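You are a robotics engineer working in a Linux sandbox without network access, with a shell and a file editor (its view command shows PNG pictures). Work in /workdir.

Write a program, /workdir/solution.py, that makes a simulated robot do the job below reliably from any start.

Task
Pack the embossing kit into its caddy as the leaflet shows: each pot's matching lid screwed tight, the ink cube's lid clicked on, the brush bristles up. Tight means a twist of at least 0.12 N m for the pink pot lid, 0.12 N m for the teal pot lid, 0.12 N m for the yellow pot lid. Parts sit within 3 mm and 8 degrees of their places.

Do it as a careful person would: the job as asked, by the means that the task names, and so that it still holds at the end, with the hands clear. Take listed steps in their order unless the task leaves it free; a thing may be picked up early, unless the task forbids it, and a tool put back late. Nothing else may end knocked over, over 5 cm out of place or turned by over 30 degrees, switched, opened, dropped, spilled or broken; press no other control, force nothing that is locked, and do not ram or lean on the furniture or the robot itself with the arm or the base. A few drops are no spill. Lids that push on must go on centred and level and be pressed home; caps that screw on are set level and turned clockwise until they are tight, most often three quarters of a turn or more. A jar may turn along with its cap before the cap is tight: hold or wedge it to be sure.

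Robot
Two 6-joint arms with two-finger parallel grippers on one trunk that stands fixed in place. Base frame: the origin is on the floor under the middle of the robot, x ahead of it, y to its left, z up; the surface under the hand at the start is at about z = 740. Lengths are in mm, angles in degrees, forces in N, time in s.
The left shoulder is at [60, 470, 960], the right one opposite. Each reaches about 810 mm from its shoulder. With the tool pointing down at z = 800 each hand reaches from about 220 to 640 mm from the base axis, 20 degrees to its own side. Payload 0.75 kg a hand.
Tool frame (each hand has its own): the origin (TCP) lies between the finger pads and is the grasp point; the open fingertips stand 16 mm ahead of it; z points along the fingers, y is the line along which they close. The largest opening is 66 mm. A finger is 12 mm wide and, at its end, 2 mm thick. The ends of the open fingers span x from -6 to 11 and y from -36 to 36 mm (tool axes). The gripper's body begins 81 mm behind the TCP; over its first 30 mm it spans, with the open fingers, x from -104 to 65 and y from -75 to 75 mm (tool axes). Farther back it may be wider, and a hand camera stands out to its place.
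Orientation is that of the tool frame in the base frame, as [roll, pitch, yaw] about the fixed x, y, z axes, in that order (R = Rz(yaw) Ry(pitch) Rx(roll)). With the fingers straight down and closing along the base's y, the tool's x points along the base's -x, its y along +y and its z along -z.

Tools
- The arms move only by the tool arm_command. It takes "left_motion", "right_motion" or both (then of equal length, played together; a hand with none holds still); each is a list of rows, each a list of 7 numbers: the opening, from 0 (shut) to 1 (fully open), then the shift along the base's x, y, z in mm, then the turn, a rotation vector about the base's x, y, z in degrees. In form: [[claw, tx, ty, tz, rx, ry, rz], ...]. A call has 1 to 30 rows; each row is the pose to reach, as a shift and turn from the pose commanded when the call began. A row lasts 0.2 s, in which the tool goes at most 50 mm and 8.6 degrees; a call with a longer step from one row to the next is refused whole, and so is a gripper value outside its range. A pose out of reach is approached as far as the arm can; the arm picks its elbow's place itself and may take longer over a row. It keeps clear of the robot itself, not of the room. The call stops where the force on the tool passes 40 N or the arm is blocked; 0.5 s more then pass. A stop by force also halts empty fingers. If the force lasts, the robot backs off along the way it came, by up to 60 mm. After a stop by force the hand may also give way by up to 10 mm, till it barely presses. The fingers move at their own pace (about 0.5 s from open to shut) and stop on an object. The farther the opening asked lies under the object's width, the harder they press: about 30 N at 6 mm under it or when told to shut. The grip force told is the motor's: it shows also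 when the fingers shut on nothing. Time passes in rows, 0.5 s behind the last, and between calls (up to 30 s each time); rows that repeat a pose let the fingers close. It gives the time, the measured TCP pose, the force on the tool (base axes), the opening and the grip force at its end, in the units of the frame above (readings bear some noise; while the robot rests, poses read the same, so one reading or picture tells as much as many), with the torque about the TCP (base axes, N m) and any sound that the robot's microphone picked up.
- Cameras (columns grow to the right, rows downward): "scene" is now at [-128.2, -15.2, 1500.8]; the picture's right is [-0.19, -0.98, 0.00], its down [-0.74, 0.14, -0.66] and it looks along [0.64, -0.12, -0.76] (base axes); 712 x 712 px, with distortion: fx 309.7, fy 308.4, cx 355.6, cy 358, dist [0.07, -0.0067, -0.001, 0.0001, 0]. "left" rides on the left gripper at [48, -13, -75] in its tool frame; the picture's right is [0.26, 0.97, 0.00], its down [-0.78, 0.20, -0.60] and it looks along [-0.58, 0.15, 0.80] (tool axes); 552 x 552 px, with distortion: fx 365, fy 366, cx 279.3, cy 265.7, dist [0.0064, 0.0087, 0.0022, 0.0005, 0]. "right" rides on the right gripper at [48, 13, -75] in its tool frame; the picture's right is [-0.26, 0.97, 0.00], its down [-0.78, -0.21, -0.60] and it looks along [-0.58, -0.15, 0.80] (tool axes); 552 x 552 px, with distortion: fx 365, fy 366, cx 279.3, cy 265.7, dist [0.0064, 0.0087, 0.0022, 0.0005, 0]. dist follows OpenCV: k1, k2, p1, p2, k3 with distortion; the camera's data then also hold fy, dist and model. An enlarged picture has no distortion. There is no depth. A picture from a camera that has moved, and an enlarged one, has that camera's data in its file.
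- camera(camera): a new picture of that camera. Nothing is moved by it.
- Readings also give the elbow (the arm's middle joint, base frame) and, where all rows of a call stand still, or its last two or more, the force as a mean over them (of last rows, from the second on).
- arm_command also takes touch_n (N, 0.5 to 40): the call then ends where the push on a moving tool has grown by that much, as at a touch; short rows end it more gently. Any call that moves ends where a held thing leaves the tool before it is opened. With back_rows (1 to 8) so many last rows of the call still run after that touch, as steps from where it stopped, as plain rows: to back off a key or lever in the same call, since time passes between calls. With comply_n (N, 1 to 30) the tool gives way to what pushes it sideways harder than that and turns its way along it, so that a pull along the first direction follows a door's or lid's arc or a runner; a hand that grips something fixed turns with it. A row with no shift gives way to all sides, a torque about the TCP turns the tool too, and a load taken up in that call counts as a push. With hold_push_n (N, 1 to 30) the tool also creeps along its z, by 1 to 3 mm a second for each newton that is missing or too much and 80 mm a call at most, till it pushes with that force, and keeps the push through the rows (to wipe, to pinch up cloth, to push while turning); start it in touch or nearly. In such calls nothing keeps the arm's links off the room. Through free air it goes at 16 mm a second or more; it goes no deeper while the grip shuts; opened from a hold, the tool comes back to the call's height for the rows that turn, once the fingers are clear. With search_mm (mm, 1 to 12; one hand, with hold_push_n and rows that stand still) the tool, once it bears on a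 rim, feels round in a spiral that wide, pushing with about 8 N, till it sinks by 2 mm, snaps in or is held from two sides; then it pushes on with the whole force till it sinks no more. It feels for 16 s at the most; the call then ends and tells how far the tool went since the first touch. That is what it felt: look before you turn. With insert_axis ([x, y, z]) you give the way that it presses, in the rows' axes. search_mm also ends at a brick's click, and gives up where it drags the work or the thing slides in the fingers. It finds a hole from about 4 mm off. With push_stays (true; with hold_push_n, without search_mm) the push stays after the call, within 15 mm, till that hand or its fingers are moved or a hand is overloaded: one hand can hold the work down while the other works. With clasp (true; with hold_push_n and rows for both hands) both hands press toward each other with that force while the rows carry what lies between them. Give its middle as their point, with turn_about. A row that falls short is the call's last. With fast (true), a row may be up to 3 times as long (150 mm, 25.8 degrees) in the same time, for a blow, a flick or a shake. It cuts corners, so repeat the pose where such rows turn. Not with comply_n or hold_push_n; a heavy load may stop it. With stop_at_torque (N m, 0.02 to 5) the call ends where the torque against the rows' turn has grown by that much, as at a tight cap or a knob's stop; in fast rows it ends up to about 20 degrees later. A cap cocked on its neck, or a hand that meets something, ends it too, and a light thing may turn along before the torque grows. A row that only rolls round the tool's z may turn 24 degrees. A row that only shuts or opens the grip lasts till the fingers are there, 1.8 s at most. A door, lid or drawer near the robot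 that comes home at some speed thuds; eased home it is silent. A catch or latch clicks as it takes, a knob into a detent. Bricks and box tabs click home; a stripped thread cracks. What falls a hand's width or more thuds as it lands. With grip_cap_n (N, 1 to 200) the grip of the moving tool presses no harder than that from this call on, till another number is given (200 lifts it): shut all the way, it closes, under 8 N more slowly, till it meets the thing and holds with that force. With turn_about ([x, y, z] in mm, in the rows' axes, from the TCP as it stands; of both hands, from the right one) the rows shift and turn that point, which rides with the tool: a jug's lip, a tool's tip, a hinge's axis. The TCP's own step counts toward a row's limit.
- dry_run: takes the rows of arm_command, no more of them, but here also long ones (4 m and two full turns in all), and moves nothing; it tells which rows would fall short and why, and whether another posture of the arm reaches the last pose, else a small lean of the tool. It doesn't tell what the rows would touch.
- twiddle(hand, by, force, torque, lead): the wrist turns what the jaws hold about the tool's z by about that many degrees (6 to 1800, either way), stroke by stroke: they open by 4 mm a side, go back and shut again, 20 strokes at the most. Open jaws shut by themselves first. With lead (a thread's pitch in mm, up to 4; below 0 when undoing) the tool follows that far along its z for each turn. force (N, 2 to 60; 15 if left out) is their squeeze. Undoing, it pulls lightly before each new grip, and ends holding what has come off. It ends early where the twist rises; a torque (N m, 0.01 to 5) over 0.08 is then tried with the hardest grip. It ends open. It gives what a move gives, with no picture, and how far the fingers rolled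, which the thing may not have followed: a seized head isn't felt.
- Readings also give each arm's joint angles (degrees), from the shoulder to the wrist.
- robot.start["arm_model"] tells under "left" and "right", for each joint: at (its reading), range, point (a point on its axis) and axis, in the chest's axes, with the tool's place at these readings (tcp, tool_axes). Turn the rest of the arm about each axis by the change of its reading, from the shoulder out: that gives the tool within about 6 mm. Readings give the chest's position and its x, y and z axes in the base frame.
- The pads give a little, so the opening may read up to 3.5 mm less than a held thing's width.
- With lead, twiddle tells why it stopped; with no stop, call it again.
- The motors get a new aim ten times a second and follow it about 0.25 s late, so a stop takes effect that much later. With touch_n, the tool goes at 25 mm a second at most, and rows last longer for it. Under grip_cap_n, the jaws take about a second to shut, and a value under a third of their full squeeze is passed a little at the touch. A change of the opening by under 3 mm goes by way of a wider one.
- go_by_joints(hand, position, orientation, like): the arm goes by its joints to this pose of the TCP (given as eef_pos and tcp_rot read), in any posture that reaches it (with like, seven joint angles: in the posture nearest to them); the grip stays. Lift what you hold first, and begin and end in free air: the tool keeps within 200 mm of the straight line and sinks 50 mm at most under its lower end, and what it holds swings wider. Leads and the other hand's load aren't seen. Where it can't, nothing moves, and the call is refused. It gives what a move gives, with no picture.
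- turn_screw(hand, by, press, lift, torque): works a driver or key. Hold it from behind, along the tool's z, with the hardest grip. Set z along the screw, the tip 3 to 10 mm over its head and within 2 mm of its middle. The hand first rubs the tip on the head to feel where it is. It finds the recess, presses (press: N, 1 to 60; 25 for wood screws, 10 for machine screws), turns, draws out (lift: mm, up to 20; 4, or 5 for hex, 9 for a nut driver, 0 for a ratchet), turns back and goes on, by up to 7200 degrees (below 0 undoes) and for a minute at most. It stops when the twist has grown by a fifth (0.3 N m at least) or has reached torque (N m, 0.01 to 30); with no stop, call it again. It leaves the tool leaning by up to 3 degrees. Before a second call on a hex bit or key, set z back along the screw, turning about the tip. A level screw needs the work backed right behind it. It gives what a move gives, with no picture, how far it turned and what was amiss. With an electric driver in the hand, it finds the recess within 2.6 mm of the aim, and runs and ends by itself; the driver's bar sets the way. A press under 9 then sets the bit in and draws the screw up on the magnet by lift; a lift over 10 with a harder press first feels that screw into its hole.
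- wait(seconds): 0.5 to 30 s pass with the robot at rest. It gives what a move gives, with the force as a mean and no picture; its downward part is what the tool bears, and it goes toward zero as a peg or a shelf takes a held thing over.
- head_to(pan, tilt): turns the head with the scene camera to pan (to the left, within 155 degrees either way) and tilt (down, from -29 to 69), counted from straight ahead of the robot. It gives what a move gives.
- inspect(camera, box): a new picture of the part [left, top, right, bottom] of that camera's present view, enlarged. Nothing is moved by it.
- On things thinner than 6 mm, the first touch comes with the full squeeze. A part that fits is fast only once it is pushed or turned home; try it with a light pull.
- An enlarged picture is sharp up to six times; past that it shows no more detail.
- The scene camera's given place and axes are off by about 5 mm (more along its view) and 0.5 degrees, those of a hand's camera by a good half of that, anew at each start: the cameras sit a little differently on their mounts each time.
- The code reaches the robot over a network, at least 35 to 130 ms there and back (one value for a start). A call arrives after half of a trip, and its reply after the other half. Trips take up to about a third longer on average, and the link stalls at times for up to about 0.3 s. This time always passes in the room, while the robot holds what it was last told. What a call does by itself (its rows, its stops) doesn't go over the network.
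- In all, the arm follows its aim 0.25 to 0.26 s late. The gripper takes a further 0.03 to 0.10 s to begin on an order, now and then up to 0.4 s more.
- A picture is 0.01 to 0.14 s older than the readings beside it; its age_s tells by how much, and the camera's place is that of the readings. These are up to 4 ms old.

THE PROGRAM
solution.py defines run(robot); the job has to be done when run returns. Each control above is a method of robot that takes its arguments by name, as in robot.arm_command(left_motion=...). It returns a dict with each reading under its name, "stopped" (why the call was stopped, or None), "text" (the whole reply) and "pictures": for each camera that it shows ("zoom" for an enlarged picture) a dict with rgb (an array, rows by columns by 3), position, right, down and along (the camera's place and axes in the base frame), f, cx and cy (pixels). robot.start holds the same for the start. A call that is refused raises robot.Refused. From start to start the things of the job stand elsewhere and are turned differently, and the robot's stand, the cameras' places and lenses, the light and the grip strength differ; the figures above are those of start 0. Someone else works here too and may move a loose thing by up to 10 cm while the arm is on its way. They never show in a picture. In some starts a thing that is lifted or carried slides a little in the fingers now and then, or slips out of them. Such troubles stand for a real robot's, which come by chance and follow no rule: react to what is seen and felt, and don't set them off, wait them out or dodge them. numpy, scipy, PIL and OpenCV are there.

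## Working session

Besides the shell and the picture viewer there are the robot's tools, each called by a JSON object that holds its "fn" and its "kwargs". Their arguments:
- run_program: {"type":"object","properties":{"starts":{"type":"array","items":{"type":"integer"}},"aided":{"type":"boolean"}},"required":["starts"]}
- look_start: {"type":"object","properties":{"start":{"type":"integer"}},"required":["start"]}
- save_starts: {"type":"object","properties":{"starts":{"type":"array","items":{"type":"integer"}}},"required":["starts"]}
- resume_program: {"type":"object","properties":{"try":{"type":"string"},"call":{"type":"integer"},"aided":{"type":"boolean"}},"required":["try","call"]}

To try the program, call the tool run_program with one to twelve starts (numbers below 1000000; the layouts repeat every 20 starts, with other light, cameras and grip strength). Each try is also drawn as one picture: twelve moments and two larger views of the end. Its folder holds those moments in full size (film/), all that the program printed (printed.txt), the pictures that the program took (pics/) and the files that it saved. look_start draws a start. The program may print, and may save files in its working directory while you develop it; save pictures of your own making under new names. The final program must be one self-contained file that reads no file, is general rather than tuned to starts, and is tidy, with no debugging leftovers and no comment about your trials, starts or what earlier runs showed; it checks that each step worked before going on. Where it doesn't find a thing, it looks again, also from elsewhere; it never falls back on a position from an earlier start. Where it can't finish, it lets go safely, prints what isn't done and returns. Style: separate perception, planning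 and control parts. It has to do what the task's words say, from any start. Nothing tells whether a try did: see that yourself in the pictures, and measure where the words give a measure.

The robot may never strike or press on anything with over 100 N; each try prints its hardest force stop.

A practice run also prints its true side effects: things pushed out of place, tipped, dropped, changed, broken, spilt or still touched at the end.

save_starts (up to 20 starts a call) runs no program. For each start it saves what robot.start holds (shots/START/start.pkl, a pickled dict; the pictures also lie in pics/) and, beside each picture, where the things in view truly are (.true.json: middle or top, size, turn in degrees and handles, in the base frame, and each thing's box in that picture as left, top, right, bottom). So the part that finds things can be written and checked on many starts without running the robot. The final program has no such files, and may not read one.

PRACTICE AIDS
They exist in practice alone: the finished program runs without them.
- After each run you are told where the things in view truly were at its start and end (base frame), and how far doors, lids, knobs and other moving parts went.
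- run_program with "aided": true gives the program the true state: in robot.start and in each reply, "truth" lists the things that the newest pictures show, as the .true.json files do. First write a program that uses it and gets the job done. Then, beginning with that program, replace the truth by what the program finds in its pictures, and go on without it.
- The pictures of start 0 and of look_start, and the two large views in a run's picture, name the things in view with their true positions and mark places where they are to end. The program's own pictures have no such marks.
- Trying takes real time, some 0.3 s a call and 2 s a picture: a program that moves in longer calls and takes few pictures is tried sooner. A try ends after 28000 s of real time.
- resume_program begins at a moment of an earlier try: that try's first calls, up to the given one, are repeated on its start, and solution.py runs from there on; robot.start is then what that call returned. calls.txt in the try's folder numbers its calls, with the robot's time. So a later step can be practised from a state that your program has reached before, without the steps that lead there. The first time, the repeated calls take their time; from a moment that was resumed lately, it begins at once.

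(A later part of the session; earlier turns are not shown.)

```bash
cd /workdir && cat src/a_base.py src/b_kin.py src/c_shapes.py
```

```text
"""Pack the embossing kit into its caddy."""
import contextlib
import copy
import itertools
import re
from collections import Counter
from typing import NamedTuple

import numpy as np
import cv2
from scipy.optimize import least_squares
from scipy.spatial.transform import Rotation

X, Y, Z = np.eye(3)
COMPASS = np.array([[np.cos(angle), np.sin(angle)] for angle in np.arange(16) * np.pi / 8])


class Setback(Exception):
    """A step went wrong; the job goes on with a new look at the table."""


def unit(v):
    v = np.asarray(v, float)
    return v / (np.linalg.norm(v, axis=-1, keepdims=True) + 1e-12)


def grid(*ranges):
    return np.array([*itertools.product(*ranges)], float)


def turn(vector):
    """Rotation matrix of a rotation vector in degrees."""
    return cv2.Rodrigues(np.radians(np.asarray(vector, float)))[0]


def turn_of(matrix):
    return Rotation.from_matrix(matrix[:3, :3]).as_rotvec(degrees=True)


def pose(position=(0, 0, 0), rotation=np.eye(3)):
    result = np.eye(4)
    result[:3, :3], result[:3, 3] = rotation, position
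    return result


def inverse(frame):
    return pose(-frame[:3, :3].T @ frame[:3, 3], frame[:3, :3].T)


def apply(frame, points):
    return np.asarray(points, float) @ frame[:3, :3].T + frame[:3, 3]


def nudged(frame, step):
    """The frame shifted by step[:3] and turned about its own origin by step[3:], in outer axes."""
    step = np.r_[step, np.zeros(6 - len(step))]
    return pose(frame[:3, 3] + step[:3], turn(step[3:]) @ frame[:3, :3])


def step_between(start, goal):
    """The step for which nudged(start, step) is the goal."""
    return np.r_[goal[:3, 3] - start[:3, 3], turn_of(goal[:3, :3] @ start[:3, :3].T)]


def about(point, vector):
    """The motion that turns about a point."""
    return pose(point, turn(vector)) @ pose(-point)


def lean(frame):
    """The angle between a frame's z axis and the vertical."""
    return np.degrees(np.arccos(np.clip(frame[2, 2], -1, 1)))


# ---------------------------------------------------------------- kinematics

FLANGE = np.array([[0.0, 0, 1], [0, 1, 0], [-1, 0, 0]])     # tool axes when the arm points straight ahead


class Chain:
    """An arm with a spherical wrist. Angles count the same way round for both arms."""

    def __init__(self, model, chest):
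        points = np.array(model["point"]) + chest
        self.shoulder = points[1]
        upper = points[3] - points[1]
        self.upper = np.linalg.norm(upper)
        self.fore = np.linalg.norm(points[5] - points[3])
        self.hand = np.linalg.norm(np.array(model["tcp"]) + chest - points[5])
        outward = np.cross(model["axis"][1], Z)
        self.crook = np.degrees(np.arctan2(upper @ outward, upper[2])) - model["at"][1]

    def links(self, q):
        """The joints' axes, a point on each, and the tool's pose."""
        rotation, axes = np.eye(3), []
        for axis, angle in zip((Z, Y, Y, X, Y, X), q - np.array([0, 0, 90, 0, 0, 0])):
            axes.append(rotation @ axis)
            rotation = rotation @ turn(axis * angle)
        elbow = self.shoulder + turn(axes[1] * (q[1] + self.crook)) @ Z * self.upper
        wrist = elbow + axes[3] * self.fore
        points = [self.shoulder, self.shoulder, elbow, wrist, wrist, wrist]
        return np.array(axes), np.array(points), pose(wrist + axes[5] * self.hand, rotation @ FLANGE)

    def forward(self, q):
        return self.links(q)[2]

    def solve(self, frame, reserve=0.2):
        """Joint angles for a tool pose, with the elbow up, the wrist bent down and some reach in reserve."""
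        x, y, z = frame[:3, 3] - frame[:3, 2] * self.hand - self.shoulder
        span = np.clip(np.linalg.norm([x, y, z]), 50, self.upper + self.fore - reserve)
        at_shoulder = np.arccos((self.upper ** 2 + span ** 2 - self.fore ** 2) / (2 * self.upper * span))
        at_wrist = np.arccos((self.fore ** 2 + span ** 2 - self.upper ** 2) / (2 * self.fore * span))
        rise = np.arctan2(z, np.hypot(x, y))
        waist, lift, pitch = np.degrees([np.arctan2(y, x), np.pi / 2 - rise - at_shoulder, at_wrist - rise])
        lift -= self.crook
        rest = (turn(Z * waist) @ turn(Y * pitch)).T @ frame[:3, :3] @ FLANGE.T
        wrist = [np.arctan2(rest[1, 0], -rest[2, 0]), np.arccos(np.clip(rest[0, 0], -1, 1)),
                 np.arctan2(rest[0, 1], rest[0, 2])]
        return np.r_[waist, lift, pitch - lift + 90, np.degrees(wrist)]

    def slopes(self, q, point):
        """Shift of a point of the tool and turn of the tool per degree of each joint."""
        axes, points, tool = self.links(q)
        return np.r_[np.radians(np.cross(axes, apply(tool, point) - points)).T, axes.T]


def pose_read(reply, side):
    rotation = Rotation.from_euler("xyz", reply[f"{side}_tcp_rot"], degrees=True)
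    return pose(reply[f"{side}_eef_pos"], rotation.as_matrix())


def pose_of_camera(picture):
    axes = np.array([picture["right"], picture["down"], picture["along"]]).T
    return pose(picture["position"], Rotation.from_matrix(axes).as_matrix())


class ArmModel:
    """Where tool and hand camera truly are at given joint readings."""

    ERROR_SIZES = np.array([1.2, 0.7, 0.7, 3, 3, 4] + [12, 12, 3] + [3] * 3 + [0.4] * 3)

    def __init__(self, start, side):
        self.side = side
        self.chain = Chain(start["arm_model"][side], np.array(start["chest position"]))
        self.mount = inverse(pose_read(start, side)) @ pose_of_camera(start["pictures"][side])
        self.errors = np.zeros(15)      # of the joints' zeros, the shoulder's place and the camera's mount

    def tool(self, q):
        return nudged(self.chain.forward(q + self.errors[:6]), self.errors[6:9])

    def camera(self, q):
        return self.tool(q) @ nudged(self.mount, self.errors[9:])

    def joints(self, tool):
        return self.chain.solve(nudged(tool, -self.errors[6:9]), 4) - self.errors[:6]

    def joints_for_shift(self, q, point, shift, joints, facing=None):
        """Joint angles that shift a point of the tool with some joints only, turning the tool least."""
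        q, weights = q.copy(), np.array([10, 10, 10, 1, 1, 3])
        place = apply(self.tool(q), point) + shift
        facing = self.tool(q) if facing is None else facing
        for _ in range(3):
            miss = np.r_[place - apply(self.tool(q), point), step_between(self.tool(q), facing)[3:]]
            slopes = self.chain.slopes(q + self.errors[:6], point)[:, joints]
            q[joints] += np.linalg.lstsq(slopes * weights[:, None], miss * weights, rcond=None)[0]
        return q


# ---------------------------------------------------------------- perception: what the things look like

TABLE = 740.0
OPENING = 66.0
OTHER, PINK, TEAL, YELLOW, BLACK, WHITE, GREY, BROWN, RED, WOOD, SLATE, UNSEEN = range(12)
POWDERS = {"pink": PINK, "teal": TEAL, "yellow": YELLOW}

# The mix of red, green and blue that rises at an edge of each colour; all zero stands for any change.
ANY_CHANGE, BRIGHTER = np.zeros(3), np.ones(3) / 3
RISING = {PINK: (0.6, -1, 0.4), TEAL: (-1, 0.5, 0.5), YELLOW: (-0.3, 1.3, -1), BLACK: -BRIGHTER,
          WHITE: (0, 0.3, 0.7), BROWN: -BRIGHTER, RED: (0.9, -1.2, 0), WOOD: (1, 0, -1), SLATE: (-1, 0, 1)}

# How a colour that is seen (column) bears out a colour that is expected (row).
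BEARS_OUT = 2 * np.eye(12) - 1
BEARS_OUT[:, UNSEEN] = BEARS_OUT[OTHER] = 0
BEARS_OUT[[BLACK, SLATE], GREY] = 0
BEARS_OUT[np.ix_([PINK, TEAL, YELLOW], [WHITE, GREY, BLACK])] = 0.2, 0.2, 0
BEARS_OUT[WHITE, GREY] = 0.7
BEARS_OUT[GREY, WHITE] = 1
BEARS_OUT[GREY, [SLATE, WOOD]] = BEARS_OUT[BROWN, [BLACK, RED]] = 0
BEARS_OUT[RED, BROWN] = 0.7
BEARS_OUT[YELLOW, WOOD] = BEARS_OUT[PINK, BROWN] = 0


def edge(points, tangents, inward, rising, weight=1.0):
    """Rows of edge samples: place, direction, the way in which a colour mix rises, that mix, and a weight."""
    rows = np.empty((len(points), 13))
    rows[:, :3], rows[:, 3:6], rows[:, 6:9], rows[:, 9:12], rows[:, 12] = points, tangents, inward, rising, weight
    return rows


def spread_over(low, high, spacing):
    count = max(1, round((high - low) / spacing))
    return low + (np.arange(count) + 0.5) / count * (high - low)


class Solid:
    """An upright cylinder (given one width) or box (given two) between two heights."""

    def __init__(self, width, low, high, colour=OTHER, at=(0, 0), top=None, weight=1.0, shaded=False):
        self.round = np.isscalar(width)
        self.half = np.r_[np.broadcast_to(width, 2), high - low] / 2
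        self.centre = np.r_[at, (low + high) / 2]
        self.colour, self.top, self.weight = colour, top or colour, weight
        self.shaded = shaded        # whether a hand's shadow may take its colour away
        self.spacing = max(2.2, self.half[:2].max() / 18)
        self.corners = self.contour()
        following = np.roll(self.corners, -1, 0)
        self.rim, self.tangents = (self.corners + following) / 2, unit(following - self.corners)
        self.outward = np.cross(self.tangents, Z)

    def contour(self):
        if self.round:
            angle = spread_over(0, 2 * np.pi, self.spacing / self.half[0])
            return np.c_[np.cos(angle), np.sin(angle), 0 * angle] * self.half[0]
        corners = np.array([[1, 1, 0], [-1, 1, 0], [-1, -1, 0], [1, -1, 0], [1, 1, 0]]) * self.half
        return np.vstack([np.linspace(a, b, int(np.linalg.norm(b - a) / self.spacing) + 1, endpoint=False)
                          for a, b in zip(corners, corners[1:])])

    def distance(self, points):
        local = np.abs(points - self.centre)
        if self.round:
            local = np.stack([np.hypot(local[..., 0], local[..., 1]), local[..., 2]], -1)
        beyond = local - self.half[-local.shape[-1]:]
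        return np.sqrt(np.sum(np.maximum(beyond, 0) ** 2, -1)) + np.minimum(beyond.max(-1), 0)

    def blocks(self, points, eye, margin=0.0):
        """Which of the points it hides from the eye, when widened by a margin."""
        start, way = points - self.centre, eye - points + 1e-9
        half = self.half + [margin, margin, 0]
        near, far = np.sort([(-half - start) / way, (half - start) / way], 0)
        if self.round:
            a, b, c = (np.sum(u[:, :2] * v[:, :2], 1) for u, v in ((way, way), (start, way), (start, start)))
            root = np.sqrt(np.maximum(b * b - a * (c - half[0] ** 2), 0))
            near[:, :2], far[:, :2] = ((-b - root) / a)[:, None], ((-b + root) / a)[:, None]
        return far.min(1) > np.maximum(near.max(1), 1e-5)

    def side_faces(self, eye):
        return np.sum((eye - self.centre - self.rim) * self.outward, 1) > 0

    def top_edge(self, rising, weight):
        return edge(self.centre + self.rim + Z * self.half, self.tangents, -self.outward, rising, weight)

    def edges(self, eye):
        """Samples along its outline and creases as the eye sees them."""
        faces, rows = self.side_faces(eye), []
        rising = {} if self.shaded and np.linalg.norm(eye) < 130 else RISING
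        side = rising.get(self.colour, ANY_CHANGE)
        for normal, colour in ((Z, self.top), (-Z, self.colour)):
            points = self.centre + self.rim + normal * self.half
            if (eye - points[0]) @ normal > 0:
                rows.append(edge(points, self.tangents, -self.outward, rising.get(colour, ANY_CHANGE), self.weight))
                if self.half[2] < 1:
                    rows[-1][:, 12] *= min(1, 3 * unit(eye - self.centre) @ normal)
                elif colour == self.colour:
                    rows[-1][faces, 9:] = np.r_[ANY_CHANGE, 0.3 * self.weight]
            elif self.half[2] > 1:
                rows.append(edge(points, self.tangents, -normal, side, self.weight)[faces])
        if self.half[2] > 1:
            heights = spread_over(-self.half[2], self.half[2], self.spacing)[:, None] * Z
            rows += [edge(self.centre + corner + heights, Z, -unit(corner), side, self.weight)
                     for corner in self.corners[faces != np.roll(faces, 1)]]
        return np.vstack(rows + [np.empty((0, 13))])

    def skin(self, spacing):
        """Rows of samples of its surface: place, normal and colour."""
        contour = self.corners[:, :2].astype(np.float32)
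        spots = grid(*(spread_over(-half, half, spacing) for half in self.half[:2]))
        inside = [(x, y, 0) for x, y in spots if cv2.pointPolygonTest(contour, (x, y), True) > 0.6]
        rows = [np.r_[point + normal * self.half, normal, colour]
                for normal, colour in ((Z, self.top), (-Z, self.colour)) for point in inside]
        if self.half[2] > spacing / 4:
            rows += [np.r_[self.rim[i] + z * Z, self.outward[i], self.colour]
                     for i in spread_over(0, len(self.rim), spacing / self.spacing).astype(int)
                     for z in spread_over(-self.half[2], self.half[2], spacing)]
        return np.reshape(rows, (-1, 7)) + np.r_[self.centre, np.zeros(4)]

    def cage(self):
        """Points on its two rims and round its middle."""
        return np.vstack([self.centre + self.corners + share * Z * self.half for share in (-1, 0, 1)])


class Flower(Solid):
    """The eight petals printed on the ink cube's lid."""

    def contour(self):
        angle = np.arange(64) * np.pi / 32
        radius = self.half[0] * np.tile([1, 0.96, 0.87, 0.75, 0.62, 0.75, 0.87, 0.96], 8)
        return np.c_[np.cos(angle), np.sin(angle), 0 * angle] * radius[:, None]


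class Thing:
    """A thing on the table: the solids that are seen, those that are touched, and its believed pose."""

    def __init__(self, name, solids, hull=None):
        self.name, self.solids, self.hull = name, solids, hull or solids[:1]
        self.height = max(solid.centre[2] + solid.half[2] for solid in self.hull)
        for solid in {*self.solids, *self.hull}:
            solid.centre[2] -= self.height / 2
        self.colour, self.round, self.breadth = solids[0].top, self.hull[0].round, 2 * self.hull[0].half[0]
        self.cage = np.vstack([solid.cage() for solid in self.hull])
        self.radius = np.linalg.norm(self.cage, axis=1).max()
        self.skins = [solid.skin(1.5 * solids[0].spacing) for solid in solids]
        self.frame = None
        self.blanks = 0     # how often in a row a close look at it has failed

    def distance(self, points):
        local = apply(inverse(self.frame), points)
        return np.min([solid.distance(local) for solid in self.hull], 0)

    def blocks(self, points, eye):
        local, eye = apply(inverse(self.frame), points + Z), apply(inverse(self.frame), eye)
        return np.any([solid.blocks(local, eye, 1.5) for solid in self.solids], 0)

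    def unhidden(self, groups, eye):
        """Of each solid's samples, those that the thing's other solids leave in view."""
        for solid, rows in zip(self.solids, groups):
            for other in self.solids:
                if other is not solid:
                    rows = rows[~other.blocks(rows[:, :3], eye)]
            yield rows

    def edges(self, eye):
        rows = np.vstack([*self.unhidden([solid.edges(eye) for solid in self.solids], eye)])
        return rows[rows[:, 12] > 0]

    def skin(self, eye):
        facing = [rows[np.sum((eye - rows[:, :3]) * rows[:, 3:6], 1) > 0] for rows in self.skins]
        return np.vstack([*self.unhidden(facing, eye)])

    def resting(self, spot, attitude):
        return pose(spot - Z * (self.cage @ attitude[2]).min(), attitude)

    def attitudes(self):
        """The ways in which it may be found turned."""
        return [turn(Z * yaw) for yaw in range(0, 180, 10)]

    def fallen_attitudes(self):
        """Groups of further ways, each less likely than the one before."""
        return []


class Leaflet(Thing):
    LEAN = 63

    def __init__(self):
        super().__init__("leaflet", [Solid((297, 420), 0, 1.5, WHITE)])

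    def attitudes(self):
        return [turn(Z * yaw) @ turn(-Y * self.LEAN) for yaw in range(-40, 41, 10)]


class Caddy(Thing):
    FLOOR = -4.0
    WELLS = {PINK: (-70, 31), TEAL: (0, 31), YELLOW: (70, 31)}
    POCKET, BRUSH_HOLE = (-36, -33), (70, -33)

    def __init__(self):
        super().__init__("caddy", [Solid((216, 130), 0, 22, WOOD, weight=0.7),
                                   Solid((56.4, 30.4), 22, 22.5, WHITE, (24, -35.05), weight=0.7)])
        holes = [(41.5, at) for at in self.WELLS.values()]
        holes += [(np.full(2, 41.6), self.POCKET), (14.6, self.BRUSH_HOLE)]
        self.throats = [Solid(width, self.FLOOR, 9.7, at=at) for width, at in holes]
        self.mouths = [Solid(width + 0.8, 10.9, 11, at=at) for width, at in holes]
        self.spots = [Solid(31.6, self.FLOOR, self.FLOOR + 0.6, colour, at) for colour, at in self.WELLS.items()]

    def edges(self, eye):
        rows = [super().edges(eye)]
        rows += [hole.top_edge(-BRIGHTER, 0.4)[~hole.side_faces(eye)] for hole in self.throats]
        rows += [hole.top_edge(-BRIGHTER, 0.4)[hole.side_faces(eye)] for hole in self.mouths]
        for spot, mouth in zip(self.spots, self.mouths):
            ring = spot.top_edge(RISING[spot.colour], 1)
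            rows.append(ring[mouth.blocks(ring[:, :3], eye, -2)])
        return np.vstack(rows)

    def attitudes(self):
        return [turn(Z * yaw) for yaw in range(0, 360, 15)]


class Part(Thing):
    """A part of the kit. It belongs with its foot at a place of the caddy, perhaps on top of another part."""

    def __init__(self, name, solids, hull, place, entry, grip, bite=4.4, pitch=0, under=None):
        super().__init__(name, solids, hull)
        self.place, self.under = np.array(place) + Z * self.height / 2, under
        self.foot = -Z * self.height / 2
        self.entry = entry                      # how far above its place it meets the rim
        self.grip = self.foot + Z * grip        # where it is held
        self.bite = bite                        # how far the fingertips reach past that
        self.pitch = pitch                      # the slant at which it is best held
        self.width = 2 * min(self.hull, key=lambda solid: solid.distance(self.grip)).half[1]
        self.likes = [pose(rotation=turn(Z * yaw)) for yaw in range(0, 360, 15 if self.round else 90)]
        self.fastened = False                   # of a lid: whether it is screwed tight or clicked on
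        self.turned = 0                         # of a screw lid: how far it has been turned on its pot,
        self.heights = []                       # and how high it has been seen meanwhile

    def attitudes(self):
        return [turn(Z * yaw) for yaw in range(0, 1 if self.round else 90, 10)]

    def fallen_attitudes(self):
        def tipped(angles, apart):
            return [turn(Z * bearing) @ turn(Y * angle) @ attitude
                    for angle, bearing in grid(angles, range(0, 360, apart)) for attitude in self.attitudes()[::3]]

        upside_down = [turn(Y * 180) @ attitude for attitude in self.attitudes()[::2]]
        lying = [turn(Z * yaw) @ turn(Y * 90) for yaw in range(0, 360, 15)]
        return [tipped([17], 30) + lying + upside_down, tipped([40, 65, 115, 140, 163], 30)]

    def nearest_like(self, frame, other):
        """Of the poses in which it looks as it does in this one, that which is nearest to another."""
        return max((frame @ like for like in self.likes), key=lambda same: np.sum(same[:3, :3] * other[:3, :3]))


def make_pot(name, colour):
    solids = [Solid(37.3, 3.4, 36, colour, weight=0.5), Solid(32, 33, 44.3, colour, weight=0.4, shaded=True),
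              Solid(35.5, 47.6, 47.9, GREY, weight=0.6), Solid(26.1, 47.9, 48, colour, weight=1.5)]
    pot = Part(f"{name} pot", solids, [Solid(40, 0, 38), Solid(36, 38, 48)],
               (*Caddy.WELLS[colour], Caddy.FLOOR), entry=15, grip=25, bite=7.4)
    beside_label = np.abs(pot.skins[0][:, 2]) > 8
    pot.skins[0] = pot.skins[0][beside_label]
    return pot


def make_lid(name, pot):
    return Part(f"{name} lid", [Solid(42.6, 0.7, 11.5, pot.colour)], [Solid(43, 0, 12)],
                (*Caddy.WELLS[pot.colour], Caddy.FLOOR + 39), entry=9, grip=5.5, under=pot)


LID_HOLLOW = Solid(37, -6, -6).top_edge(-BRIGHTER, 1)       # the inner edge of a screw lid's rim


def make_cube():
    solids = [Solid((39, 39), 0, 23, BLACK), Solid((36.6, 36.6), 23, 26.3, BLACK, weight=0.2),
              Solid((32.5, 32.5), 26.3, 28.4, WHITE, weight=1.5, shaded=True)]
    return Part("ink cube", solids, solids, (*Caddy.POCKET, Caddy.FLOOR), entry=15, grip=17)


def make_cube_lid(cube):
    solids = [Solid((40.6, 40.6), 0, 12, GREY, top=WHITE), Flower(27.7, 12, 12.1, BLACK)]
    return Part("ink cube lid", solids, None, (*Caddy.POCKET, Caddy.FLOOR + 22), entry=7, grip=5.5, under=cube)


def make_brush():
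    solids = [Solid(13.6, 0, 59, BROWN), Solid(14.2, 59, 76, GREY, weight=0.5),
              Solid(16, 76, 94, WOOD, weight=0), Solid(10, 94, 99, WOOD, weight=0)]
    return Part("brush", solids, solids, (*Caddy.BRUSH_HOLE, Caddy.FLOOR), entry=15, grip=68, pitch=30)


FINGERTIP = 15.4


def finger_corners(gap, side, length=35.4):
    """The corners of a finger's wedge in the tool frame: four at the tip, four farther back."""
    tip = np.array([[-1.6, 0, FINGERTIP], [8.4, 0, FINGERTIP], [8.4, 1.2, FINGERTIP], [-1.6, 1.2, FINGERTIP]])
    root = np.array([[-13.8, 3.2, -20], [12, 3.2, -20], [15.7, 15.9, -20], [-13.8, 15.9, -20]])
    return (np.vstack([tip, tip + (root - tip) * length / 35.4]) + Y * gap / 2) * [1, side, 1]


def finger_edges(gap, eye):
    """Samples along the outlines of both fingers."""
    faces = [(0, 1, 2, 3), (0, 1, 5, 4), (1, 2, 6, 5), (2, 3, 7, 6), (3, 0, 4, 7)]
    rows = []
    for side in (1, -1):
        corners, seen = finger_corners(gap, side), {}
        for face in faces:
            a, b, c, d = corners[list(face)]
            normal, middle = np.cross(c - a, d - b), (a + b + c + d) / 4
            seen[face] = (normal @ (middle - corners.mean(0))) * (normal @ (eye - middle)) > 0
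        for one, other in itertools.combinations(faces, 2):
            if set(one) & set(other) and seen[one] != seen[other]:
                a, b = corners[list(set(one) & set(other))]
                shares = spread_over(0.05, 0.95, 1.5 / np.linalg.norm(b - a))[:, None]
                rows.append(edge(a + shares * (b - a), unit(b - a), unit(corners.mean(0) - (a + b) / 2), -BRIGHTER))
    return np.vstack(rows)
```

```bash
cd /workdir && cat src/d_views.py src/f_hand.py
```

```text
# ---------------------------------------------------------------- perception: fitting things to pictures

BOARD_RGB = np.array([136, 150, 152])
FOUND = 0.5         # the least quality of a fit that is believed


class View:
    """A picture with its lens, its colours balanced, and the believed pose of its camera."""

    def __init__(self, picture, frame, gain=np.ones(3)):
        self.rgb = cv2.GaussianBlur((picture["rgb"] * gain).astype(np.float32), (0, 0), 0.8)
        self.focal = np.array([picture["f"], picture.get("fy", picture["f"])])
        self.centre = np.array([picture["cx"], picture["cy"]])
        self.dist = picture.get("dist")
        self.frame, self.gain = frame, gain
        self.tones, self.colours = np.log(self.rgb + 30), self.name_colours()

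    @property
    def eye(self):
        return self.frame[:3, 3]

    def name_colours(self):
        red, green, blue = cv2.split(self.rgb)
        overexposed = red > 248 * self.gain[0]
        red = np.where(overexposed, np.maximum(red, 1.13 * green), red)
        hue, vivid, bright = cv2.split(cv2.cvtColor(cv2.merge([red, green, blue]), cv2.COLOR_RGB2HSV))
        rules = [(bright < 0.5, UNSEEN),
                 ((hue > 280) & (hue < 356) & (vivid > 0.22) & (bright > 50), PINK),
                 ((hue > 160) & (hue < 205) & (vivid > 0.3) & (bright > 28), TEAL),
                 ((hue > 35) & (hue < 70) & (vivid > np.interp(hue, [35, 42, 50], [0.68, 0.46, 0.3]))
                  & (bright > 50), YELLOW),
                 ((hue < 24) & (vivid > 0.33) & (bright > 115), RED),
                 (((hue > 350) | (hue < 25)) & (vivid > 0.33) & (bright > 30), BROWN),
                 ((hue < 20) & (vivid > 0.18) & (bright > 60) & (bright < 150), BROWN),
                 ((bright < 50) | (bright < 90) & (vivid < 0.25), BLACK),
                 ((hue < 55) & (vivid > 0.22), WOOD),
                 ((hue > 120) & (hue < 240) & (vivid > 0.04) & (bright < 185), SLATE),
                 ((vivid < 0.22) & (bright > 170), WHITE),
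                 (vivid < 0.22, GREY)]
        return np.select(*zip(*rules), OTHER).astype(np.uint8)

    def pixels(self, points):
        local = apply(inverse(self.frame), points)
        xy = np.clip(local[..., :2] / np.maximum(local[..., 2:], 1.0), -9, 9)
        if self.dist is not None:
            x, y = xy[..., 0], xy[..., 1]
            k1, k2, p1, p2, k3 = self.dist
            r2 = np.minimum(x * x + y * y, 3.0)
            radial = 1 + r2 * (k1 + r2 * (k2 + r2 * k3))
            xy = np.stack([x * radial + 2 * p1 * x * y + p2 * (r2 + 2 * x * x),
                           y * radial + 2 * p2 * x * y + p1 * (r2 + 2 * y * y)], -1)
        return xy * self.focal + self.centre

    def scale(self, point):
        """Pixels per millimetre at a point."""
        return self.focal[0] / max(apply(inverse(self.frame), point)[2], 30)

    def moved(self, frame, shift, plane):
        """The frame moved in a plane (two columns) so that its picture shifts by so many pixels."""
        slopes = self.pixels(frame[:3, 3] + plane.T) - self.pixels(frame[:3, 3])
        return nudged(frame, plane @ np.linalg.lstsq(slopes.T, shift, rcond=None)[0])

    def tones_at(self, pixels):
        return cv2.remap(self.tones, pixels.astype(np.float32), None, cv2.INTER_LINEAR)

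    def rgb_at(self, points):
        """The colours of those of the points that are in view."""
        pixels = self.pixels(points)[None].astype(np.float32)
        return cv2.remap(self.rgb, pixels, None, cv2.INTER_NEAREST)[self.colours_at(pixels) != UNSEEN]

    def colours_at(self, pixels):
        return cv2.remap(self.colours, pixels.astype(np.float32), None, cv2.INTER_NEAREST, borderValue=UNSEEN)

    def placed(self, frame):
        view = copy.copy(self)
        view.frame = frame
        return view

    def without_black(self):
        view = copy.copy(self)
        view.colours = np.where(self.colours == BLACK, UNSEEN, self.colours).astype(np.uint8)
        return view

    def without(self, clouds, margin=1):
        """The same view with whatever lies within these clouds of points left out."""
        view = copy.copy(self)
        view.colours = self.colours.copy()
        for points in clouds:
            outline = cv2.convexHull(self.pixels(points).astype(np.int32))
            cv2.fillConvexPoly(view.colours, outline, UNSEEN)
            cv2.polylines(view.colours, [outline], True, UNSEEN, int(2 * margin))
        return view


def spread_of(shift, turn_angle):
    """Covariance of a pose from standard deviations along and about the three axes."""
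    return np.diag(np.r_[np.broadcast_to(shift, 3), np.broadcast_to(turn_angle, 3)].astype(float) ** 2)


def spread_along(step):
    step = np.r_[step, np.zeros(6 - len(step))]
    return np.outer(step, step)


def fuse(frame, spread, other, other_spread):
    """Two estimates of a pose made into one."""
    trust = spread @ np.linalg.inv(spread + other_spread)
    return nudged(frame, trust @ step_between(frame, other))


def edge_pixels(view, frame, edges):
    """Where the samples fall in the picture, and their inward normals there."""
    at = view.pixels(apply(frame, edges[:, :3]))
    along = view.pixels(apply(frame, edges[:, :3] + 0.2 * edges[:, 3:6])) - at
    inward = view.pixels(apply(frame, edges[:, :3] + 0.2 * edges[:, 6:9])) - at
    normal = unit(np.c_[-along[:, 1], along[:, 0]])
    return at, normal * np.sign(np.sum(normal * inward, 1))[:, None]


def edge_contrast(view, edges, at, normal, reach):
    """Relative rise of each sample's colour mix across the given pixels (samples x places x 2)."""
    inner, outer = at + reach * normal[:, None], at - reach * normal[:, None]
    change = view.tones_at(inner) - view.tones_at(outer)
    rise = np.maximum(change @ edges[:, 9:12, None].astype(np.float32), 0)[..., 0]
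    any_change = ~edges[:, 9:12].any(1)
    rise[any_change] = np.sqrt(change[any_change] ** 2 @ BRIGHTER)
    seen = (view.colours_at(inner) != UNSEEN) & (view.colours_at(outer) != UNSEEN)
    return seen * rise, seen


def shifts_within(radius, stride):
    ticks = np.arange(-int(radius / stride), int(radius / stride) + 1) * stride
    return np.stack(np.meshgrid(ticks, ticks), -1).reshape(-1, 2)


def edge_match(view, frame, edges, shifts, stride):
    """Per shift, how well the picture's edges bear out the samples (-0.25 to 0.75)."""
    at, normal = edge_pixels(view, frame, edges)
    rise, seen = edge_contrast(view, edges, at[:, None] + shifts, normal, stride * 0.9)
    return edges[:, 12] @ (rise ** 2 / (rise ** 2 + 0.2 ** 2) - 0.25 * seen) / edges[:, 12].sum()


def best_shifted(view, frames, edges, radius):
    """Of some poses, each shifted across the picture, the one whose edges match best."""
    stride = max(2.0, radius / 12)
    shifts = shifts_within(radius, stride)
    scores = np.array([edge_match(view, frame, edges, shifts, stride) for frame in frames])
    which, shift = np.unravel_index(np.argmax(scores), scores.shape)
    return view.moved(frames[which], shifts[shift], view.frame[:3, :2])


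def edge_equations(view, frame, edges, width):
    """Per sample: how a step of the pose moves it, how far the picture's edge lies from it, and how sure that is."""
    at, normal = edge_pixels(view, frame, edges)
    offsets = np.linspace(-2.5, 2.5, 21) * width
    rise, seen = edge_contrast(view, edges, at[:, None] + offsets[:, None] * normal[:, None], normal,
                               max(1.0, width / 3))
    pull = rise ** 4 * np.exp(-0.5 * (offsets / width) ** 2)
    miss = pull @ offsets / (pull.sum(1) + 1e-12)
    peak = pull.max(1) ** 0.5
    visible = seen[:, 6:15].all(1)
    sure = peak / (peak + 0.04 ** 2) * visible / (1 + (miss / (0.7 * width)) ** 4)
    # The edges that weigh most lie on glossy tops, where glare may wipe them out.
    visible &= (sure > 0.5) | (edges[:, 12] <= 1) | (view.colours_at(at[None])[0] != WHITE)
    points = apply(frame, edges[:, :3])
    slopes = np.sum((view.pixels(points[:, None] + 0.1 * np.eye(3)) - at[:, None]) * normal[:, None], 2) / 0.1
    return np.c_[slopes, np.radians(np.cross(points - frame[:3, 3], slopes))], miss, sure, visible


class Fit:
    """A pose fitted to a picture: its covariance and the share of the expected edges that were found."""

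    def __init__(self, frame, spread=None, support=0.0):
        self.frame, self.spread, self.support = frame, spread, support
        self.likeness = self.shown = 0.0        # how well the colours agree, and the share that is in view
        self.doubt = self.credit = 0.0          # how far it would float, and how usual its attitude is

    @property
    def quality(self):
        return (self.support + min(self.likeness, 2 * self.support)) / 2 * min(1.0, 0.5 + self.shown) - self.doubt

    @property
    def merit(self):
        return self.quality + self.credit * (self.quality > FOUND)


def fit_edges(view, outline, frame, expected, freedom, width):
    """Move an outline onto the picture's edges, searching ever more narrowly."""
    restraint = np.linalg.inv(freedom)
    for width in [*np.geomspace(max(width, 2), 2, 2 + int(np.log2(max(width, 2)))), 2]:
        edges = outline(frame)
        if len(edges) < 12:
            return Fit(frame)
        for _ in range(4):
            slopes, miss, sure, visible = edge_equations(view, frame, edges, width)
            weight = sure * edges[:, 12] / width ** 2
            information = slopes.T @ (slopes * weight[:, None]) + restraint
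            push = slopes.T @ (weight * miss) + restraint @ step_between(frame, expected)
            frame = nudged(frame, np.linalg.solve(information, push))
    spread = np.linalg.inv(information) + spread_of(0.2, 0.15)
    return Fit(frame, spread, (sure > 0.5) @ edges[:, 12] / (visible @ edges[:, 12] + 2))


def colour_match(view, thing, frame, skin, shifts):
    """Per shift, how well the picture's colours bear out the thing (-1 to 1), and the share that is in view."""
    points = apply(frame, skin[:, :3])
    weight = np.sum(unit(view.eye - points) * (skin[:, 3:6] @ frame[:3, :3].T), 1) * (skin[:, 6] != OTHER)
    weight /= weight.sum() + 1e-9
    seen = view.colours_at(view.pixels(points)[:, None] + shifts)
    outline = view.pixels(apply(frame, thing.cage))
    around = outline[np.argmax(outline @ COMPASS.T, 0)] + COMPASS * view.scale(frame[:3, 3]) * (1 + thing.radius / 10)
    around = np.vstack([around, (around + np.roll(around, 1, 0)) / 2])
    spill = np.mean(view.colours_at(around[:, None] + shifts) == thing.colour, 0)
    return weight @ BEARS_OUT[skin[:, 6:].astype(int), seen] - 0.7 * spill, weight @ (seen != UNSEEN)


def in_view(view, frame, rows, others):
    """The rows whose points are not hidden behind other things."""
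    way = unit(view.eye - frame[:3, 3])
    reach = np.linalg.norm(rows[:, :3], axis=1).max(initial=0)
    for other in others:
        if np.linalg.norm(np.cross(other.frame[:3, 3] - frame[:3, 3], way)) < reach + other.radius:
            rows = rows[~other.blocks(apply(frame, rows[:, :3]), view.eye)]
    return rows


def fit_thing(view, thing, frame, others, leeway, freedom=spread_of(12, 12), variants=(), width=12):
    """Fit a thing that lies within some millimetres of a pose, or of variants of it, and judge the fit."""
    def outline(at):
        return in_view(view, frame, thing.edges(apply(inverse(at), view.eye)), others)

    radius, edges = leeway * view.scale(frame[:3, 3]), outline(frame)
    if len(edges) < 12:
        return Fit(frame)
    start = best_shifted(view, [frame, *variants], edges, radius)
    fit = fit_edges(view, outline, start, pose(frame[:3, 3], start[:3, :3]), freedom, min(radius / 2, width))
    whole = thing.skin(apply(inverse(fit.frame), view.eye))
    skin = in_view(view, frame, whole, others)
    if fit.spread is None or len(skin) < 5:
        return Fit(frame)
    match, shown = colour_match(view, thing, fit.frame, skin, np.zeros((1, 2)))
    fit.likeness, fit.shown = match[0] / max(shown[0], 0.1), shown[0] * len(skin) / len(whole)
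    fit.spread += spread_along((fit.frame[:3, 3] - view.eye) * 0.4 / thing.breadth) + spread_of(0, 15 / thing.radius)
    return fit


def by_its_hollow(view, frame):
    """A screw lid's pose or that turned over, by whether the view shows its hollow."""
    facing = frame[:3, 2] @ unit(view.eye - frame[:3, 3])
    top_seen, hollow_seen = (frame, frame @ pose(rotation=turn(X * 180)))[::1 if facing > 0 else -1]
    at, normal = edge_pixels(view, hollow_seen, LID_HOLLOW)
    darker, seen = edge_contrast(view, LID_HOLLOW, at[:, None], normal, 1.3 * view.scale(frame[:3, 3]))
    if abs(facing) < 0.3 or seen.mean() < 0.5:
        return frame
    return hollow_seen if np.median(darker[seen]) > (0.25 if facing > 0 else 0.12) else top_seen


def likely_poses(view, thing, attitudes, spots, cell, count=6):
    """The poses in the cells round some spots at which the picture suits the thing best."""
    found = []
    for spot in spots:
        middle = spot + Z * thing.height / 4
        stride = 0.075 * cell * view.scale(middle)
        shifts = shifts_within(8.5 * stride, stride)
        if np.mean(view.colours_at(view.pixels(middle) + shifts[None]) == thing.colour) < 0.02:
            continue
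        for attitude in attitudes:
            frame = thing.resting(spot, attitude)
            eye = apply(inverse(frame), view.eye)
            skin = thing.skin(eye)
            match = colour_match(view, thing, frame, skin[::1 + len(skin) // 200], shifts)[0]
            if match.max() < -0.5:
                break
            if match.max() > 0:
                near = shifts[match > 0]
                match = match[match > 0] + 2 * edge_match(view, frame, thing.edges(eye), near, stride)
                found.append((match.max(), frame, near[np.argmax(match)]))
    found.sort(key=lambda entry: -entry[0])
    poses = []
    for _, frame, shift in found[:60]:
        frame = view.moved(frame, shift, np.eye(3)[:, :2])
        if all(np.linalg.norm(step_between(frame, other)) > 25 for other in poses):
            poses.append(frame)
    return poses[:count]


class HandCamera:
    """Measures the things near a hand, and by the caddy and the fingers where that hand truly is."""

    def __init__(self, robot, world, model):
        self.robot, self.world, self.model = robot, world, model
        self.gains, self.sightings = [], []
        self.view = self.joints = self.gap = None

    @property
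    def tool(self):
        return self.model.tool(self.joints)

    def look(self, gap):
        side = self.model.side
        picture = self.robot.camera(camera=side)["pictures"][side]
        self.joints, self.gap = self.model.chain.solve(pose_of_camera(picture) @ inverse(self.model.mount)), gap
        self.view = View(picture, self.model.camera(self.joints), np.median(self.gains or [np.ones(3)], 0))

    def clear_view(self, *clouds):
        """The last view without the fingers and without other clouds of points in the tool frame."""
        fingers = [finger_corners(self.gap, side, 70) for side in (1, -1)]
        return self.view.without([apply(self.tool, points) for points in (*fingers, *clouds)], 3)

    def measure(self, thing, load, limit):
        """Bring the pose of a thing in the last view up to date, unless it has moved beyond some limit."""
        world, view = self.world, self.clear_view(*([load.cage] if load else []))
        seated = thing in world.parts and world.sits(thing)
        if seated or thing is world.caddy:
            start, others = levelled(thing.frame), world.besides(thing, world.board)
            grazing = unit(view.eye - start[:3, 3])[2] < 0.55
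            freedom = spread_of([5, 5, (4 if thing.under or grazing else 0.2) if seated else 1], [0.2, 0.2, 2])
            fit = max((fit_thing(view, thing, start, others, leeway, freedom, width=width)
                       for leeway, width in ((8, 4), (8, 10), (25, 10))), key=lambda fit: fit.support)
        else:
            fit = best_fit(world, view, thing, [thing.frame], 25, best_fit(world, view, thing, [thing.frame], 10))
        seen = fit.support > (0.45 if fit.likeness > 0 else 0.65)
        if not seen or np.linalg.norm(step_between(thing.frame, fit.frame)[:3]) > limit:
            raise Setback(f"the {thing.name} is not where it was")
        if seated:
            world.move(world.caddy, nudged(world.caddy.frame, step_between(world.place_of(thing), fit.frame)[:2]))
        world.move(thing, fit.frame)

    def grasp_on(self, load):
        """The tool's pose in the frame of the part that it holds, as the last view shows it."""
        view, expected = self.clear_view().placed(inverse(self.tool) @ self.view.frame), inverse(load.grasp)
        pivoted = [about(PADS, Y * angle) @ expected for angle in range(-32, 33, 4)]
        sagged = [nudged(expected, -self.tool[2, :3] * depth) for depth in (8, 18)]
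        fits = [fit_thing(view, load.part, expected, [], 1, BETWEEN_FINGERS, width=2),
                fit_thing(view, load.part, expected, [], 8, BETWEEN_FINGERS, pivoted, width=4),
                *(fit_thing(view, load.part, start, [], 8, BETWEEN_FINGERS) for start in pivoted[2::3] + sagged)]
        fit = max(fits, key=lambda fit: fit.support - np.sqrt(np.linalg.norm(step_between(expected, fit.frame))) / 20)
        if fit.support < 0.4:
            raise Setback(f"the {load.part.name} is not to be made out in the hand")
        return inverse(fuse(fit.frame, fit.spread, squared_up(fit.frame, load.part), BETWEEN_FINGERS))

    def fit_fingers(self):
        edges = finger_edges(self.gap, apply(inverse(self.tool), self.view.eye))
        guesses = [nudged(self.tool, depth * self.view.frame[:3, 2]) for depth in (0, -4, 4)]
        return max((fit_edges(self.view, lambda _: edges, best_shifted(self.view, [guess], edges, 42), self.tool,
                              spread_of(5, 0.05), 6) for guess in guesses), key=lambda fit: fit.support)

    def calibrate(self):
        """Improve the arm's model by the fingers and the caddy in the last view; tells whether both were seen."""
        view, caddy, fingers = self.view, self.world.caddy, self.fit_fingers()
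        if fingers.support < 0.6:
            return False
        self.learn(fingers.frame, fingers.spread + spread_of(0.2, 20), self.model.tool)
        rolls = [nudged(caddy.frame, np.r_[0, 0, 0, roll * view.frame[:3, 2]]) for roll in (-10, -5, 5, 10)]
        seen = fit_thing(self.clear_view(), caddy, caddy.frame, self.world.besides(caddy, self.world.board), 50,
                         spread_of(40, 10), rolls)
        if seen.support < 0.7:
            return False
        self.learn(seen.frame, seen.spread, lambda _: caddy.frame)
        self.gains.append(balance_on_board(self.clear_view(), self.world))
        return True

    def learn(self, seen, spread, truth):
        """Take in one more sighting of a frame whose true pose is known."""
        weights = np.linalg.inv(np.linalg.cholesky(spread))
        self.sightings.append((self.joints, inverse(self.view.frame) @ seen, weights, truth))
        self.refit()
        self.view = self.view.placed(self.model.camera(self.joints))

    def refit(self):
        """Fit the model's errors to all sightings."""
        model = self.model

        def misfit(errors):
            model.errors = errors * model.ERROR_SIZES
            return np.r_[errors, self.misses().ravel()]

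        misfit(least_squares(misfit, model.errors / model.ERROR_SIZES, loss="soft_l1", f_scale=3, max_nfev=40).x)

    def drop_outliers(self):
        """Forget the sightings that disagree with the rest; tells their number."""
        agree = [np.abs(miss).max() < 6 for miss in self.misses()]
        self.sightings = [*itertools.compress(self.sightings, agree)]
        self.refit()
        return agree.count(False)

    def misses(self):
        """How far each sighting is from what the model makes of it, in standard deviations."""
        return np.array([weights @ step_between(self.model.camera(q) @ seen, truth(q))
                         for q, seen, weights, truth in self.sightings])


PADS = np.array([3.4, 0, 10])
BETWEEN_FINGERS = spread_of([6, 0.5, 6], [1, 12, 1])


def squared_up(frame, part):
    """The pose in the tool frame that a part takes when the fingers close on it."""
    across = max([*frame[:3, :2].T, *-frame[:3, :2].T], key=lambda axis: axis[1])
    if part.round:
        across = unit(Y - frame[1, 2] * frame[:3, 2])
    return nudged(frame, np.r_[-frame[1, 3] * Y, np.degrees(np.cross(across, Y))])
```

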